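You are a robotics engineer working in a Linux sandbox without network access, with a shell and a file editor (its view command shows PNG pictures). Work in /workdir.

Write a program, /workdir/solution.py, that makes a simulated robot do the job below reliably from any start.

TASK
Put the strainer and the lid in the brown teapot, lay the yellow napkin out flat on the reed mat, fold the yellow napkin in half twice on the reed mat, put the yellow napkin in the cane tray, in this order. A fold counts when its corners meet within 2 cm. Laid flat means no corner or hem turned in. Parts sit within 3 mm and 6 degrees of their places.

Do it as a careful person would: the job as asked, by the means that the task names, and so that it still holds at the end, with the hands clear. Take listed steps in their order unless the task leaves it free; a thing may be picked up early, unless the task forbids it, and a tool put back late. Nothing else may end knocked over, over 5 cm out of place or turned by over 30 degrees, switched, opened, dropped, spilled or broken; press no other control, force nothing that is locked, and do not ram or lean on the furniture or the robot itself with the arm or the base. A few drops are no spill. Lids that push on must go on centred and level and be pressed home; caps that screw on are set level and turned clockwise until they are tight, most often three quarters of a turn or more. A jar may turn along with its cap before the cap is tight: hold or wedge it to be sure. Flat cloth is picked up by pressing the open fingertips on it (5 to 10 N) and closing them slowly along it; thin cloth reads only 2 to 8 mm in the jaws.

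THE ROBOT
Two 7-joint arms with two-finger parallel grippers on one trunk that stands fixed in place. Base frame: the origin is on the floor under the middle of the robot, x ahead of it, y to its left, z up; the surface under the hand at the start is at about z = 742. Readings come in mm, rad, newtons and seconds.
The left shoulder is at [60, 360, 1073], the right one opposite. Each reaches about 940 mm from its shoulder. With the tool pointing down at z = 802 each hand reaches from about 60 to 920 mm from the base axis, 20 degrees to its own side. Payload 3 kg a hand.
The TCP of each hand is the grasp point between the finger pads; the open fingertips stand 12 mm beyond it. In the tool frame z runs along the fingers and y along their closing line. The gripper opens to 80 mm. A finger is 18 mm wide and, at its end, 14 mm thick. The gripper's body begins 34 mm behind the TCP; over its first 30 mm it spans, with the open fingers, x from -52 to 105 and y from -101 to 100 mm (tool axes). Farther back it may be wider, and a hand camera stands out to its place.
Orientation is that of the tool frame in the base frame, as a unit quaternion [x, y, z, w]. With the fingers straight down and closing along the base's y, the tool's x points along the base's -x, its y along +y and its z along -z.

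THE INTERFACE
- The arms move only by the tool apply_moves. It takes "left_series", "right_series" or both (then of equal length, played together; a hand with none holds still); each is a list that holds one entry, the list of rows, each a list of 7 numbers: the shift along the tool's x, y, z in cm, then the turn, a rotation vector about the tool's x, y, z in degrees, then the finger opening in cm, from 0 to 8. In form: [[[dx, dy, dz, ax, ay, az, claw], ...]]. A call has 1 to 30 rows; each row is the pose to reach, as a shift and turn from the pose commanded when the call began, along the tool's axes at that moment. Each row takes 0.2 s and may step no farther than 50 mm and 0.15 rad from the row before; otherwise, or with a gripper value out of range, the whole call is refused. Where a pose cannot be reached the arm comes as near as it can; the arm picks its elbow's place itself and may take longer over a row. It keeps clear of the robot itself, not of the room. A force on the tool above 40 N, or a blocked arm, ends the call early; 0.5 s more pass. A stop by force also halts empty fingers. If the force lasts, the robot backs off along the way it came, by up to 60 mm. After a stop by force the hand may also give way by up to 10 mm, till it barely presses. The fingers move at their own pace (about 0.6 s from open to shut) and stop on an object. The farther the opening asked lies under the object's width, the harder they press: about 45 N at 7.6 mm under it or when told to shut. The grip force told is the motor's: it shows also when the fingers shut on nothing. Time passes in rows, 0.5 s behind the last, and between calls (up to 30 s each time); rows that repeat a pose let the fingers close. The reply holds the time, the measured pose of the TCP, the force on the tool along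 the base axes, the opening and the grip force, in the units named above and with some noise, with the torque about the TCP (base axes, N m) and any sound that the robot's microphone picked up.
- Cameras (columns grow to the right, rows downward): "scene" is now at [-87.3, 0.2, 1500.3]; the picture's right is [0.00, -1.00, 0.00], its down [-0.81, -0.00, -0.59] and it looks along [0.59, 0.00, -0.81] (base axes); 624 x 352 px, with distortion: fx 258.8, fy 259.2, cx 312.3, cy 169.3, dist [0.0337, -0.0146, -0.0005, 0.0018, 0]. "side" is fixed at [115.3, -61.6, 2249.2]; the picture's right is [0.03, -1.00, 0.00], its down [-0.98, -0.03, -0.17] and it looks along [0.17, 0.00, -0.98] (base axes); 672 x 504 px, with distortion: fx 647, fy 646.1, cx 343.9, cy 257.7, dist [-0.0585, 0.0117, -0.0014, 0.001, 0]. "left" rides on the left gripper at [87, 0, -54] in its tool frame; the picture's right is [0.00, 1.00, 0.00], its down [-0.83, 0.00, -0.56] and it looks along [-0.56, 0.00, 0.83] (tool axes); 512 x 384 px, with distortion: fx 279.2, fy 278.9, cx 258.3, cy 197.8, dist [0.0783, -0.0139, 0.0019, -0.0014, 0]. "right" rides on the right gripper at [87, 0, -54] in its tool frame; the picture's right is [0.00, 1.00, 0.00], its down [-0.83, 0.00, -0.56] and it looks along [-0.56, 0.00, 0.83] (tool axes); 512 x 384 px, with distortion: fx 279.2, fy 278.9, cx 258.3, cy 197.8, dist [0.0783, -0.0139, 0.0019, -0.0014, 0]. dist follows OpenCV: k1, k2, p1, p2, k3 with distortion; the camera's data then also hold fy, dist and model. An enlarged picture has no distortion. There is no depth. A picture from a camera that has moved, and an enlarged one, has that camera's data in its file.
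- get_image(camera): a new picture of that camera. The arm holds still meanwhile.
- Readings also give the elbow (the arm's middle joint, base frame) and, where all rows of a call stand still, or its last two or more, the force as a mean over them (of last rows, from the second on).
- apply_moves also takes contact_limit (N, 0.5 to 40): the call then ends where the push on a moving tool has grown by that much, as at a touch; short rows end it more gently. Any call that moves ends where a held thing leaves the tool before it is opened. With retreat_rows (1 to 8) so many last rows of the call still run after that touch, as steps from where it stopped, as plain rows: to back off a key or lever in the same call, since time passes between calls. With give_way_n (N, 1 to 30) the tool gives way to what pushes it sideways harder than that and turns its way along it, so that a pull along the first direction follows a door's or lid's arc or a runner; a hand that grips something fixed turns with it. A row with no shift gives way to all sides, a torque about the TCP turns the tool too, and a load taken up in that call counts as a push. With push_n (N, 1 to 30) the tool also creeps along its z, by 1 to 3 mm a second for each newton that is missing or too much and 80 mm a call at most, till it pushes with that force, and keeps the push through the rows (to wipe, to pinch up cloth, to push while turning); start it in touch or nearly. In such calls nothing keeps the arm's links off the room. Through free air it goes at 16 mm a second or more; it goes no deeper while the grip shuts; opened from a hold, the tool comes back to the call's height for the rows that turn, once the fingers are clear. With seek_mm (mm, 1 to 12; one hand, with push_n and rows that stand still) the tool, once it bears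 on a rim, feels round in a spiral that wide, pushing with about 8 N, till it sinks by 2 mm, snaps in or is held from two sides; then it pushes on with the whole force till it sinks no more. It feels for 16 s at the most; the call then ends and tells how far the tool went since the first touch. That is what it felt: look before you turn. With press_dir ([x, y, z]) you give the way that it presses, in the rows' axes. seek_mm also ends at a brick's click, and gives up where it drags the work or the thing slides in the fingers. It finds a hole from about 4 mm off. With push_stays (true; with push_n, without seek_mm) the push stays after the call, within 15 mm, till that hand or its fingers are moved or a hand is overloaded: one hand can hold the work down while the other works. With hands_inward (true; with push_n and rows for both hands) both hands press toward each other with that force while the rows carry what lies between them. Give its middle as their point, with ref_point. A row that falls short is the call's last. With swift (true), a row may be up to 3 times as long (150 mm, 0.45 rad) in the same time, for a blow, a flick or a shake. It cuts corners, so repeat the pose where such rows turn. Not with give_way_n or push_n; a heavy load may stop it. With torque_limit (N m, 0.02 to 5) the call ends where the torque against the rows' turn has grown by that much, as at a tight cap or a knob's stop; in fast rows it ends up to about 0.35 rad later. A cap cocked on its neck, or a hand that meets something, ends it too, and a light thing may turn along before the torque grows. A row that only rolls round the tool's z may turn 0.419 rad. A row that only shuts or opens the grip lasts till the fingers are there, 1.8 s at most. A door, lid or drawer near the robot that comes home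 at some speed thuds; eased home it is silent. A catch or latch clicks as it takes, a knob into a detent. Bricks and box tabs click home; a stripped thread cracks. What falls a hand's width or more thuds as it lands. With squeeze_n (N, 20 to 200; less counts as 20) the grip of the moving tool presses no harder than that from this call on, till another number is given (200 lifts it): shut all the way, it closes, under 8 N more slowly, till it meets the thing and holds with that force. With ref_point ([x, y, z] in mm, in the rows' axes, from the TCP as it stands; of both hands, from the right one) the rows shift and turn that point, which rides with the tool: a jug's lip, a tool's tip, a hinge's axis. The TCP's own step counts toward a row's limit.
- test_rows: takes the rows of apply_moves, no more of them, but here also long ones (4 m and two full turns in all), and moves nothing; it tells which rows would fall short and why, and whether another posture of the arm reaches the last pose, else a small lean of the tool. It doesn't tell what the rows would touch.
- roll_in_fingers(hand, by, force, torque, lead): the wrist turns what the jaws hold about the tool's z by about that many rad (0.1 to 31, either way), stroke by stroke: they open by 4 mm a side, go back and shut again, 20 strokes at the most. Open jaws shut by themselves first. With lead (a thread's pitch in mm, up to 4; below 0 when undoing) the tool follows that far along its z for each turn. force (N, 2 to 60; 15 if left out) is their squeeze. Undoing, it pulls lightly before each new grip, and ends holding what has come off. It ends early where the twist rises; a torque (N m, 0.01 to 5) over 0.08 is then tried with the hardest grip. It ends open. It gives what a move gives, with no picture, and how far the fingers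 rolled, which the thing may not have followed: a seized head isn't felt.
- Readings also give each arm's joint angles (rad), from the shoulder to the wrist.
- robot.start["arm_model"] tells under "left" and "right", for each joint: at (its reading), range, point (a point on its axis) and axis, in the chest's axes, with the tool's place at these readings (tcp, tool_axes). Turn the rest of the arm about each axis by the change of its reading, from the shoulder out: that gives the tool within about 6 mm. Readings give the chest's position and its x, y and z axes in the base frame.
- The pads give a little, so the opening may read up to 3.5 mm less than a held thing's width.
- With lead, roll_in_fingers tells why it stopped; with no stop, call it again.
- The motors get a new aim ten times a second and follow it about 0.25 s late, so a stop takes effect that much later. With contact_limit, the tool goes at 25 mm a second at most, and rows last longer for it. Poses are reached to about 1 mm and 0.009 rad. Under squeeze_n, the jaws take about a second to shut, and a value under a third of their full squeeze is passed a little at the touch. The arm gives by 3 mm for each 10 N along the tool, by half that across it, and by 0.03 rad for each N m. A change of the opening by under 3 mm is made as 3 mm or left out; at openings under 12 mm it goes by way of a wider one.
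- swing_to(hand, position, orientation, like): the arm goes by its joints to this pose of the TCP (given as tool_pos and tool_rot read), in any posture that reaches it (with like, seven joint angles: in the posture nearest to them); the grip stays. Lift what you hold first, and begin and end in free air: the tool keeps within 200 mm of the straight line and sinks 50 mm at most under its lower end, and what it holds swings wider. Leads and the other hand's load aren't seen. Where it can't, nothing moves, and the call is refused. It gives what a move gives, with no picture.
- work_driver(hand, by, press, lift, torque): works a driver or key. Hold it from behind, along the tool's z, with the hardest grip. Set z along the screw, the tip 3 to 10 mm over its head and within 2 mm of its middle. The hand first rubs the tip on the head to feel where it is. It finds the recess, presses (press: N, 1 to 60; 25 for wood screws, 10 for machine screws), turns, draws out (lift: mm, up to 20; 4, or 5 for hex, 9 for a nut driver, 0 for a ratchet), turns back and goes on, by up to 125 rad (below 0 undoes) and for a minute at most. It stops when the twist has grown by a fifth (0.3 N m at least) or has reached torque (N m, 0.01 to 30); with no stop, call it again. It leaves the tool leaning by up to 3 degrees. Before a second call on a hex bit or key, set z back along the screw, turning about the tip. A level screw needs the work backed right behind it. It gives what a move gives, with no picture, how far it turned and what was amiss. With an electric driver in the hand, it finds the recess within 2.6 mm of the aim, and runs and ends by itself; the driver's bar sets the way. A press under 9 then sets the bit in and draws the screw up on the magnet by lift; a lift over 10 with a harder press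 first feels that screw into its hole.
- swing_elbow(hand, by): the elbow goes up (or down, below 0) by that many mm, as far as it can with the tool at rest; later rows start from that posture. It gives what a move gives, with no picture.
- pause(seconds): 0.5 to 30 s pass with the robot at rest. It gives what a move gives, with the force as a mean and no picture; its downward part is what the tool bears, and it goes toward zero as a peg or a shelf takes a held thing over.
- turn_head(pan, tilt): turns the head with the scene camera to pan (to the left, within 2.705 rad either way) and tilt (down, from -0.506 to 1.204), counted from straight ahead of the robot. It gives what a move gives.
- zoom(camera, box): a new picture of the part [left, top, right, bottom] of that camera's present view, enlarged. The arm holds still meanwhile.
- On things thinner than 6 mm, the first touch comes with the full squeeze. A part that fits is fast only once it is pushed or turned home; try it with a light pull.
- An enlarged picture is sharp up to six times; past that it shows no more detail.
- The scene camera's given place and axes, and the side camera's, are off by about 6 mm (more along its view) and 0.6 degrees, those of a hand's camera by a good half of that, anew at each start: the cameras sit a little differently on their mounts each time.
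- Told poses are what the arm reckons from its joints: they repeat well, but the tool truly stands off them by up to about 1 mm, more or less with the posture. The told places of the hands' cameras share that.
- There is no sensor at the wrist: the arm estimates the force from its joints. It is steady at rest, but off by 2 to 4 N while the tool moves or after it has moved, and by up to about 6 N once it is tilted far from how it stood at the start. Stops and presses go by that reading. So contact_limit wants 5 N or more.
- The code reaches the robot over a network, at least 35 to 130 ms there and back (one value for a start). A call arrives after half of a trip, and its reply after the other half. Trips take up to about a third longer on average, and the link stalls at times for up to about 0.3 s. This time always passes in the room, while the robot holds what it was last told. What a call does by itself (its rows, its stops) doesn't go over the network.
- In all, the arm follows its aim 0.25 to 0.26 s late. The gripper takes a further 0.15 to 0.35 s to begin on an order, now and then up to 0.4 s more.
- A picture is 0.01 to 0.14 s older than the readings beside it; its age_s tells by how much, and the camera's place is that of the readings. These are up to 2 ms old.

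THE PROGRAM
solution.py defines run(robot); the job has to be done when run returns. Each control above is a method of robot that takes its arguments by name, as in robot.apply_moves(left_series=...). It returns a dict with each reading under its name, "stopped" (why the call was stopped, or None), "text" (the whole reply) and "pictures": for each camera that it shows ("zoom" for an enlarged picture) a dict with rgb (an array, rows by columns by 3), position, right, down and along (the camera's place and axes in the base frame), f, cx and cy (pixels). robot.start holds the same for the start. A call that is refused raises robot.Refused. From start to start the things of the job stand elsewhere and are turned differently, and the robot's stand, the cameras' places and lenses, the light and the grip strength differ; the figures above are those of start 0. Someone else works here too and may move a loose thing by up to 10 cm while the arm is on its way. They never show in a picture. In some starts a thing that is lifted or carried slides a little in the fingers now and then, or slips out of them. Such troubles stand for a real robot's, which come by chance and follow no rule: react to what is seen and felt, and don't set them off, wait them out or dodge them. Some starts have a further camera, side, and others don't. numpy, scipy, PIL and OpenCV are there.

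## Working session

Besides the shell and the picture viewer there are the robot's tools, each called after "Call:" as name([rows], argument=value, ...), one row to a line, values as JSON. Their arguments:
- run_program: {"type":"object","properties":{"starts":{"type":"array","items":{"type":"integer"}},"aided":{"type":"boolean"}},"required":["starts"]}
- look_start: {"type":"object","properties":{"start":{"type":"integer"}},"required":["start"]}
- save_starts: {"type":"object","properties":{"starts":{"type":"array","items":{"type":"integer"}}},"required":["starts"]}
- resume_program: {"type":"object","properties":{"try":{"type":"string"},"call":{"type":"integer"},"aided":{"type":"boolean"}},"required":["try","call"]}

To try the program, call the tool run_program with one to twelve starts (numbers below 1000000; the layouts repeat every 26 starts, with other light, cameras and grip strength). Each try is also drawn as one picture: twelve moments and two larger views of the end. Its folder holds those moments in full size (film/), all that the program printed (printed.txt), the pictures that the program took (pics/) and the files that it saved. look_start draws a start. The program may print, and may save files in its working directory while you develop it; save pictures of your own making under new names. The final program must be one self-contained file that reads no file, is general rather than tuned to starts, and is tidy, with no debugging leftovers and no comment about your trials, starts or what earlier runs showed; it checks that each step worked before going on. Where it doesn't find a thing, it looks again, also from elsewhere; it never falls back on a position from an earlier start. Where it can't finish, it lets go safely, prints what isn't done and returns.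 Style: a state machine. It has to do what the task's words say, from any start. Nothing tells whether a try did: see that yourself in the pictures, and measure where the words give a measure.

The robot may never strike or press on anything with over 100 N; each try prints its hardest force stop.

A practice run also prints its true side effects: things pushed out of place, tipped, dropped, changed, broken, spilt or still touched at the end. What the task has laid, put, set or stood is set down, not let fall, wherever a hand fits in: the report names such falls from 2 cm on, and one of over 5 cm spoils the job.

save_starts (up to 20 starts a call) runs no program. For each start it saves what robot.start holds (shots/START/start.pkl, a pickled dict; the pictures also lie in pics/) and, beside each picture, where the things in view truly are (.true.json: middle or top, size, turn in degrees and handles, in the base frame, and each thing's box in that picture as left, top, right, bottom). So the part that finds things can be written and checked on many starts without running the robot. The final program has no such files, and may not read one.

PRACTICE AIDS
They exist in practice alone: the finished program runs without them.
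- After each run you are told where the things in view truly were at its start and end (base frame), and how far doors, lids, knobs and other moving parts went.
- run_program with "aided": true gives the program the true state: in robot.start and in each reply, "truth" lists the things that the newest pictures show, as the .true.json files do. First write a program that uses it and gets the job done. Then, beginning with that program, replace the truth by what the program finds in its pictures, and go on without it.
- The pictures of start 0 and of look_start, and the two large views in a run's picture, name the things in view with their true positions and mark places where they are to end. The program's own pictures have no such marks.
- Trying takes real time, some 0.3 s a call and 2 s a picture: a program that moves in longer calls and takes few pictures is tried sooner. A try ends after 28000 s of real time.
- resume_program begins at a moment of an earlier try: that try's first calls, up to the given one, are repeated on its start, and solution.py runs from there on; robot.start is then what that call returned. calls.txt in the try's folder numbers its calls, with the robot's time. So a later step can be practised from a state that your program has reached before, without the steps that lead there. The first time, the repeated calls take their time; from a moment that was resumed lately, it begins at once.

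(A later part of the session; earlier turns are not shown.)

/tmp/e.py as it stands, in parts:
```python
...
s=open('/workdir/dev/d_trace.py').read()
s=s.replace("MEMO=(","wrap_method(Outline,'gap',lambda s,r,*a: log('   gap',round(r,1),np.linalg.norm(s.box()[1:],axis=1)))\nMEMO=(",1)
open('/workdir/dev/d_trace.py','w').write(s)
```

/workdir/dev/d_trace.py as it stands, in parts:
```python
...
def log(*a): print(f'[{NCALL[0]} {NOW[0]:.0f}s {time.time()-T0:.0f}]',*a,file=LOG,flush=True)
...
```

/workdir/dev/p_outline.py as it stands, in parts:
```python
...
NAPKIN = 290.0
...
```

```bash
cd /workdir; sed -n 1,40p tools/naps.py; sed -n 1,30p tools/spread.py; cat tools/common.py
```

```text
import sys,json; sys.path.insert(0,'/workdir/tools')
from common import *
ns=allns(); globals().update(ns)
def draw(f,w=330,half=215):
    d=ld(ns,f); T=d['truth']['yellow napkin']; pl=Plan(d['v'],d['c'],half,743,2*half/w); im=bgr(pl.rgb)
    for k,p in enumerate(T['own_corners']): cv2.circle(im,tuple(pl.pixels(p).astype(int).tolist()),3,(0,0,255) if p[2]<748 else (255,0,255),1)
    im=im[::-1,::-1].copy(); return label(im,f"{f.split('start')[1].split('_')[0]} {d['did']} {T['lies_open']}")
if __name__=='__main__':
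    ims=[]
    for a in sys.argv[1:]:
        run,_,sl=a.partition(':'); fs=sorted(glob.glob(f'/workdir/runs/{run}/v*napkin.pkl'))
        ims+=[draw(f) for f in (eval(f'fs[{sl}]') if sl else fs)]
    sheet(ims,6)
import sys; sys.path.insert(0,'/workdir/tools')
from common import *
ns=allns(); globals().update({k:ns[k] for k in('unit','dist','across','crossing','Table')})
ims=[]; rows=[]
for run in sys.argv[1].split(','):
  for r in sorted(glob.glob(f'/workdir/runs/{run}')):
    for f in sorted(glob.glob(r+'/v*check_*napkin.pkl')):
        d=ld(ns,f)
        if d['did'] not in sys.argv[2].split(','): continue
        Cn=np.array(d['truth']['yellow napkin']['own_corners'],float)
        t=Table(None,None); t.mat,t.tray,t.tray_yaw=d['mat'],d['tray'],d['tray_yaw']
        o=t.napkin_in(d['v'],d['c'],280); m,s,l=o.box()
        if np.linalg.norm(l)>200: continue
        ref=np.median(Cn[:,:2],0); a,b=(unit(x)*np.sign(x@(m-ref)) for x in(s,l))
        corner=m-(a*np.linalg.norm(s)+b*np.linalg.norm(l))/2
        (h1,p1),(h2,p2)=o.top_hem(corner,a,b),o.top_hem(corner,b,a)
        raw=crossing(h1,h2); top=o.plan.lifted(raw,9)
        tips=[o.edge[np.argmin(o.edge@w)] for w in(a+.4*b,b+.4*a)]
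        P=np.array([top,*tips]); est=np.linalg.norm(P[:,None]-P,axis=-1).max()
        D2=np.linalg.norm(Cn[:,None,:2]-Cn[:,:2],axis=-1).max(); D3=np.linalg.norm(Cn[:,None]-Cn,axis=-1).max()
        name=r.split('/')[-1][:3]+'_'+r.split('start')[-1]+' '+d['did'][-5:]
        print(name,f'plain {p1:.3f} {p2:.3f} est {est:.0f} true2 {D2:.0f} true3 {D3:.0f} top-nearest {np.linalg.norm(Cn[:,:2]-top,axis=1).min():.0f} box',np.linalg.norm([s,l],axis=1).round())
        p=ns['Plan'](d['v'],d['c'],115,t.floor(d['c'])+1,230/240); im=bgr(p.rgb*1.)
        px=lambda q:tuple(map(int,p.pixels(q).round()))
        for h in(h1,h2): cv2.line(im,px(h[0]),px(h[0]+130*h[1]),(255,0,0),1)
        for c in Cn: cv2.circle(im,px(c),2,(0,0,255),-1)
        for q in tips: cv2.circle(im,px(q),3,(0,160,0),1)
        im=np.ascontiguousarray(im[::-1,::-1]); label(im,name); label(im,f'{min(p1,p2):.3f} e{est:.0f} t{D2:.0f}/{D3:.0f}',232); ims.append(im)
sheet(ims[:40],8)
import sys, glob, pickle, numpy as np, cv2, re
def load(*parts):
    ns={}; exec(compile(''.join(open(f'/workdir/dev/{p}.py').read() for p in parts),'parts','exec'),ns); return ns
def mkview(ns,d):
    v=ns['View'].__new__(ns['View']); v.__dict__.update(d); v.rgb=v.rgb.astype(np.float32); return v
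def sheet(ims,cols,out='/tmp/m.png',w=None):
    if w: ims=[cv2.resize(i,(w,int(w*i.shape[0]/i.shape[1])),interpolation=cv2.INTER_AREA) for i in ims]
    H=max(i.shape[0] for i in ims); W=max(i.shape[1] for i in ims); o=[]
    for i in ims:
        if i.ndim==2: i=np.dstack([i]*3)
        c=np.zeros((H,W,3),np.uint8); c[:i.shape[0],:i.shape[1]]=i; o.append(c)
    while len(o)%cols: o.append(o[0]*0)
    cv2.imwrite(out,np.vstack([np.hstack(o[k:k+cols]) for k in range(0,len(o),cols)]))
np.set_printoptions(precision=2, suppress=True, linewidth=200)
def allns(): return load('p_head','p_core','p_shapes','p_outline','p_eyes','p_teapot','p_cloth','p_fold','p_job')
def C(T,n): t=T[n]; return np.array(t.get('centre') or t['top'],float)
def bgr(rgb): return np.clip(rgb[:,:,::-1],0,255).astype(np.uint8).copy()
def label(im,t,y=14): cv2.putText(im,t,(2,y),0,.45,(0,0,0),3); cv2.putText(im,t,(2,y),0,.45,(255,255,255),1); return im
def ld(ns,f): d=pickle.load(open(f,'rb')); d['v']=mkview(ns,d['view']); return d
```

```bash
cd /workdir; python3 tools/naps.py 081_start184 "081_start182:1:9" 
```

```text
(no output)
```

View /tmp/m.png

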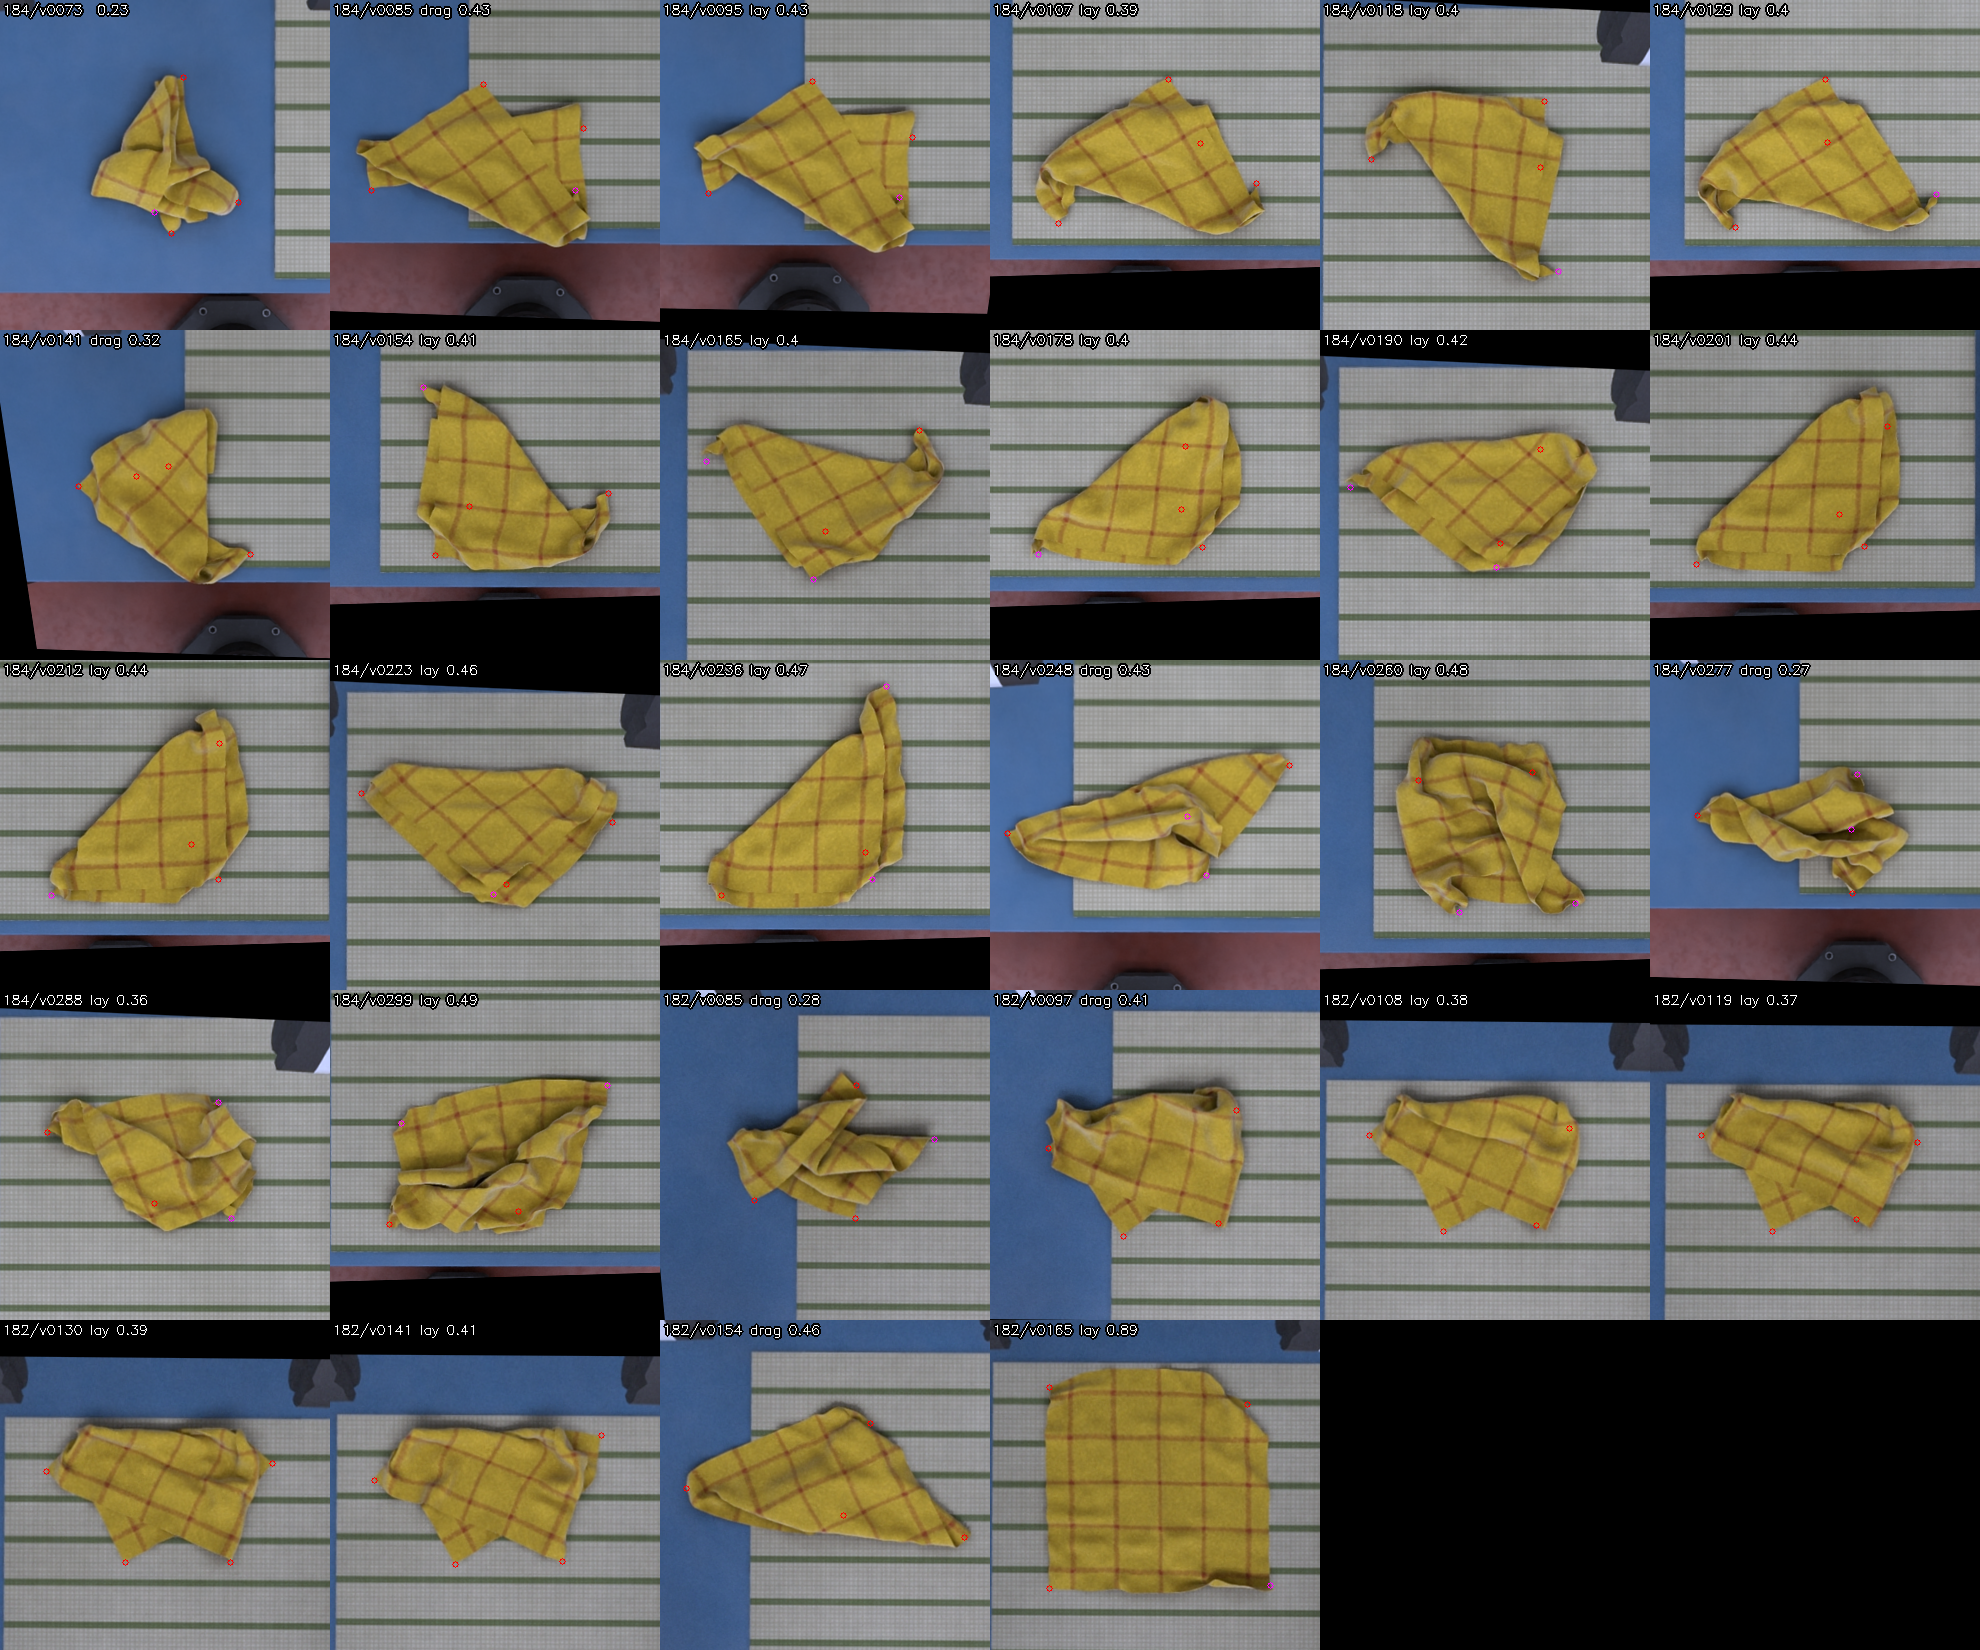

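```bash
cd /workdir; cat > /tmp/sp.py <<'E'
import glob,re,numpy as np,collections
S=collections.defaultdict(list); N=[]
for f in sorted(glob.glob('runs/0[5678]*/log.txt')):
    seq=[]
    for l in open(f):
        m=re.search(r'\[(\d+) (\d+)s.*NAPKIN after (\S*) area (\d+)',l)
        if m: seq.append((m[3],int(m[4]),int(m[2])))
    if not seq or seq[0][0]!='': continue
    k=next((i for i,s in enumerate(seq) if s[1]>84),None)
    if k is None and len(seq)<8: continue
    ep=seq[:k+1] if k is not None else seq
    N.append((len(ep)-1,ep[-1][2]-ep[0][2]))
    widest=0; stalls=0
    for i,(a,ar,t) in enumerate(ep[:-1]):
        stalls=0 if ar>widest+3 else stalls+1; widest=max(widest,ar); nx=ep[i+1]
        S[(nx[0],min(stalls,4),ar>55, a if a=='drag' else '')].append((nx[1]-ar,len(ep)-1-i))
        if nx[0]=='drag': stalls=widest=0
for k in sorted(S): v=np.array(S[k]); print(k,len(v),'gain>8: %.2f'%np.mean(v[:,0]>8),'left %.1f'%v[:,1].mean())
N=np.array(N); print(len(N),np.percentile(N[:,0],[25,50,75,90,100]),np.percentile(N[:,1],[25,50,75,90,100]))
E
python3 /tmp/sp.py
```

```text
('drag', 0, False, '') 62 gain>8: 0.66 left 4.7
('drag', 0, False, 'drag') 9 gain>8: 0.89 left 4.7
('drag', 1, False, '') 2 gain>8: 0.50 left 4.5
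('drag', 2, True, '') 1 gain>8: 0.00 left 4.0
('drag', 4, False, '') 4 gain>8: 0.00 left 6.2
('lay', 0, False, '') 33 gain>8: 0.76 left 2.6
('lay', 0, False, 'drag') 69 gain>8: 0.67 left 3.6
('lay', 0, True, '') 53 gain>8: 0.75 left 1.5
('lay', 1, False, '') 18 gain>8: 0.44 left 4.5
('lay', 1, True, '') 7 gain>8: 0.57 left 2.1
('lay', 2, False, '') 8 gain>8: 0.12 left 6.0
('lay', 2, True, '') 1 gain>8: 0.00 left 2.0
('lay', 3, False, '') 7 gain>8: 0.43 left 5.6
('lay', 3, True, '') 1 gain>8: 1.00 left 1.0
('lay', 4, False, '') 3 gain>8: 0.00 left 7.0
59 [ 3.   4.   5.5  8.  19. ] [ 77.5 104.  138.5 184.8 497. ]
```

```bash
cd /workdir; ls runs/081_start183/ | grep -E "^v0(1[5-9]|2[0-4])"; grep -E "STAGE (grip|down|open|done)|lift|QUAD" runs/081_start183/log.txt | sed -n '12,44p' | cut -c1-250
```

```text
v0152_check_fold_napkin.pkl
v0153_check_fold_close.pkl
v0159_check_fold_napkin.pkl
v0160_check_fold_close.pkl
v0167_check_fold_napkin.pkl
v0168_check_fold_close.pkl
v0172_fold_again_left.pkl
v0179_check_fold_napkin.pkl
v0180_check_fold_close.pkl
v0184_fold_again_left.pkl
v0191_check_fold_napkin.pkl
v0192_check_fold_close.pkl
v0196_fold_again_left.pkl
v0202_check_fold_napkin.pkl
v0203_check_fold_close.pkl
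v0207_fold_again_left.pkl
v0213_check_fold_napkin.pkl
v0214_check_fold_close.pkl
v0221_check_fold_napkin.pkl
v0222_check_fold_close.pkl
v0226_fold_again_left.pkl
v0232_check_fold_napkin.pkl
v0233_check_fold_close.pkl
v0237_fold_again_left.pkl
v0243_check_fold_napkin.pkl
v0244_check_fold_close.pkl
[168 326s 879]    QUAD [[347.9, 76.1], [594.0, -95.2], [672.3, 28.1], [435.1, 190.2]]
[173 340s 930]    lift True [(8.6, 35.4), (2.5, 25.4)] open 0.44 near 10 all 238 [[474, 165, 765], [662, 28, 754], [662, 20, 748], [473, 164, 763]]
[173 340s 930]    STAGE down {"C": [[474.0, 165.0, 765.0], [662.0, 28.0, 754.0], [662.0, 20.0, 748.0], [473.0, 164.0, 763.0]], "L": [465.2, 153.7, 776.2], "R": [389.4, 54.2, 777.8], "o": [8.6, 2.5]}
[174 346s 951]    STAGE open {"C": [[444.0, 189.0, 746.0], [661.0, 28.0, 755.0], [662.0, 20.0, 748.0], [450.0, 181.0, 743.0]], "L": [480.9, 142.4, 756.4], "R": [404.6, 44.6, 758.6], "o": [2.9, 3.2]}
[175 352s 972]    STAGE done {"C": [[435.0, 193.0, 743.0], [662.0, 23.0, 755.0], [663.0, 15.0, 748.0], [440.0, 187.0, 743.0]], "L": [452.2, 163.2, 800.5], "R": [375.3, 64.2, 802.3], "o": [73.5, 74.3]}
[180 362s 984]    QUAD [[349.7, 74.6], [587.7, -100.2], [669.4, 20.1], [436.2, 192.3]]
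[185 376s 1022]    lift True [(8.7, 34.7), (2.9, 35.2)] open 0.43 near 11 all 242 [[471, 165, 764], [658, 22, 754], [659, 13, 748], [470, 161, 762]]
[185 376s 1022]    STAGE down {"C": [[471.0, 165.0, 764.0], [658.0, 22.0, 754.0], [659.0, 13.0, 748.0], [470.0, 161.0, 762.0]], "L": [465.0, 153.1, 775.9], "R": [391.9, 51.4, 775.9], "o": [8.7, 2.9]}
[186 380s 1038]    STAGE open {"C": [[443.0, 187.0, 747.0], [657.0, 22.0, 755.0], [659.0, 13.0, 748.0], [450.0, 177.0, 743.0]], "L": [481.0, 142.0, 756.3], "R": [407.0, 40.7, 758.7], "o": [3.0, 3.6]}
[187 386s 1058]    STAGE done {"C": [[433.0, 193.0, 743.0], [660.0, 18.0, 755.0], [662.0, 9.0, 748.0], [439.0, 187.0, 743.0]], "L": [452.2, 163.3, 800.7], "R": [378.1, 61.9, 801.4], "o": [73.5, 73.9]}
[192 396s 1071]    QUAD [[353.8, 68.9], [583.1, -103.7], [668.4, 14.0], [435.3, 193.2]]
[197 409s 1118]    lift True [(8.7, 35.1), (0.0, 0.0)] open 0.46 near 12 all 246 [[468, 167, 764], [655, 20, 755], [657, 11, 748], [466, 163, 763]]
[197 409s 1118]    STAGE down {"C": [[468.0, 167.0, 764.0], [655.0, 20.0, 755.0], [657.0, 11.0, 748.0], [466.0, 163.0, 763.0]], "L": [462.9, 153.9, 776.4], "R": [391.8, 44.5, 777.9], "o": [8.7, 0.0]}
[198 414s 1135]    STAGE open {"C": [[442.0, 189.0, 747.0], [655.0, 20.0, 755.0], [657.0, 11.0, 748.0], [451.0, 180.0, 743.0]], "L": [478.7, 142.6, 756.4], "R": [407.0, 33.5, 758.8], "o": [3.4, 3.2]}
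[199 419s 1157]    STAGE done {"C": [[435.0, 196.0, 743.0], [658.0, 15.0, 755.0], [660.0, 6.0, 748.0], [443.0, 189.0, 743.0]], "L": [450.7, 164.1, 801.1], "R": [378.7, 54.3, 802.3], "o": [74.1, 73.9]}
[203 427s 1168]    QUAD [[354.6, 73.5], [578.1, -104.1], [666.4, 11.5], [437.4, 196.1]]
[208 440s 1210]    lift True [(8.7, 30.6), (0.0, 14.7)] open 0.46 near 12 all 245 [[469, 168, 765], [652, 18, 755], [654, 8, 748], [468, 166, 763]]
[208 440s 1210]    STAGE down {"C": [[469.0, 168.0, 765.0], [652.0, 18.0, 755.0], [654.0, 8.0, 748.0], [468.0, 166.0, 763.0]], "L": [464.0, 155.5, 776.1], "R": [392.5, 47.8, 778.0], "o": [8.7, 0.0]}
[209 445s 1227]    STAGE open {"C": [[444.0, 190.0, 744.0], [652.0, 18.0, 755.0], [654.0, 8.0, 748.0], [451.0, 183.0, 743.0]], "L": [479.9, 143.8, 756.6], "R": [406.4, 37.1, 759.0], "o": [3.2, 3.4]}
[210 450s 1247]    STAGE done {"C": [[436.0, 199.0, 743.0], [655.0, 13.0, 755.0], [657.0, 3.0, 749.0], [444.0, 192.0, 743.0]], "L": [451.7, 166.0, 801.1], "R": [379.3, 58.2, 802.7], "o": [73.7, 73.9]}
[214 457s 1255]    QUAD [[354.1, 78.2], [572.7, -105.4], [663.9, 9.3], [438.3, 198.3]]
[218 468s 1279]    STAGE done {"C": [[437.0, 198.0, 743.0], [650.0, 15.0, 754.0], [651.0, 4.0, 748.0], [445.0, 192.0, 743.0]], "L": [444.4, 176.5, 755.7], "R": [368.9, 71.2, 758.2], "o": [49.0, 48.8]}
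[222 476s 1293]    QUAD [[352.9, 78.9], [564.6, -103.1], [656.9, 11.3], [440.9, 197.5]]
[227 490s 1335]    lift True [(2.9, 8.8), (0.0, 0.0)] open 0.45 near 13 all 239 [[473, 165, 770], [645, 14, 754], [647, 3, 748], [474, 166, 763]]
[227 490s 1335]    STAGE down {"C": [[473.0, 165.0, 770.0], [645.0, 14.0, 754.0], [647.0, 3.0, 748.0], [474.0, 166.0, 763.0]], "L": [467.5, 156.3, 776.3], "R": [391.3, 52.7, 778.0], "o": [2.9, 0.0]}
[228 495s 1350]    STAGE open {"C": [[451.0, 188.0, 743.0], [645.0, 14.0, 754.0], [647.0, 3.0, 748.0], [454.0, 188.0, 743.0]], "L": [481.4, 143.9, 756.5], "R": [405.6, 41.1, 759.1], "o": [3.6, 4.0]}
[229 500s 1369]    STAGE done {"C": [[440.0, 201.0, 742.0], [647.0, 7.0, 754.0], [649.0, -4.0, 749.0], [449.0, 197.0, 743.0]], "L": [455.0, 167.4, 800.7], "R": [378.4, 63.7, 802.6], "o": [74.3, 73.9]}
[233 507s 1380]    QUAD [[351.1, 87.2], [557.6, -105.7], [655.6, 3.4], [445.0, 200.5]]
[238 522s 1425]    lift True [(8.7, 25.4), (0.0, 0.0)] open 0.46 near 15 all 243 [[476, 168, 765], [642, 10, 753], [644, -4, 748], [475, 170, 761]]
[238 522s 1425]    STAGE down {"C": [[476.0, 168.0, 765.0], [642.0, 10.0, 753.0], [644.0, -4.0, 748.0], [475.0, 170.0, 761.0]], "L": [471.8, 157.7, 776.8], "R": [390.2, 57.6, 778.2], "o": [8.7, 0.0]}
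[239 527s 1444]    STAGE open {"C": [[459.0, 187.0, 743.0], [642.0, 10.0, 753.0], [644.0, -4.0, 748.0], [466.0, 185.0, 743.0]], "L": [483.7, 145.9, 756.6], "R": [402.2, 47.3, 758.3], "o": [3.2, 4.0]}
[240 532s 1463]    STAGE done {"C": [[449.0, 202.0, 742.0], [643.0, 0.0, 753.0], [644.0, -13.0, 748.0], [460.0, 197.0, 743.0]], "L": [457.2, 171.3, 801.0], "R": [376.8, 71.2, 802.6], "o": [74.1, 73.7]}
[250 549s 1497]    lift True [(8.4, 32.1)] 
```

```bash
cd /workdir; python3 tools/naps.py "081_start183:7:15" "080_start168:-7:-3"
```

```text
(no output)
```

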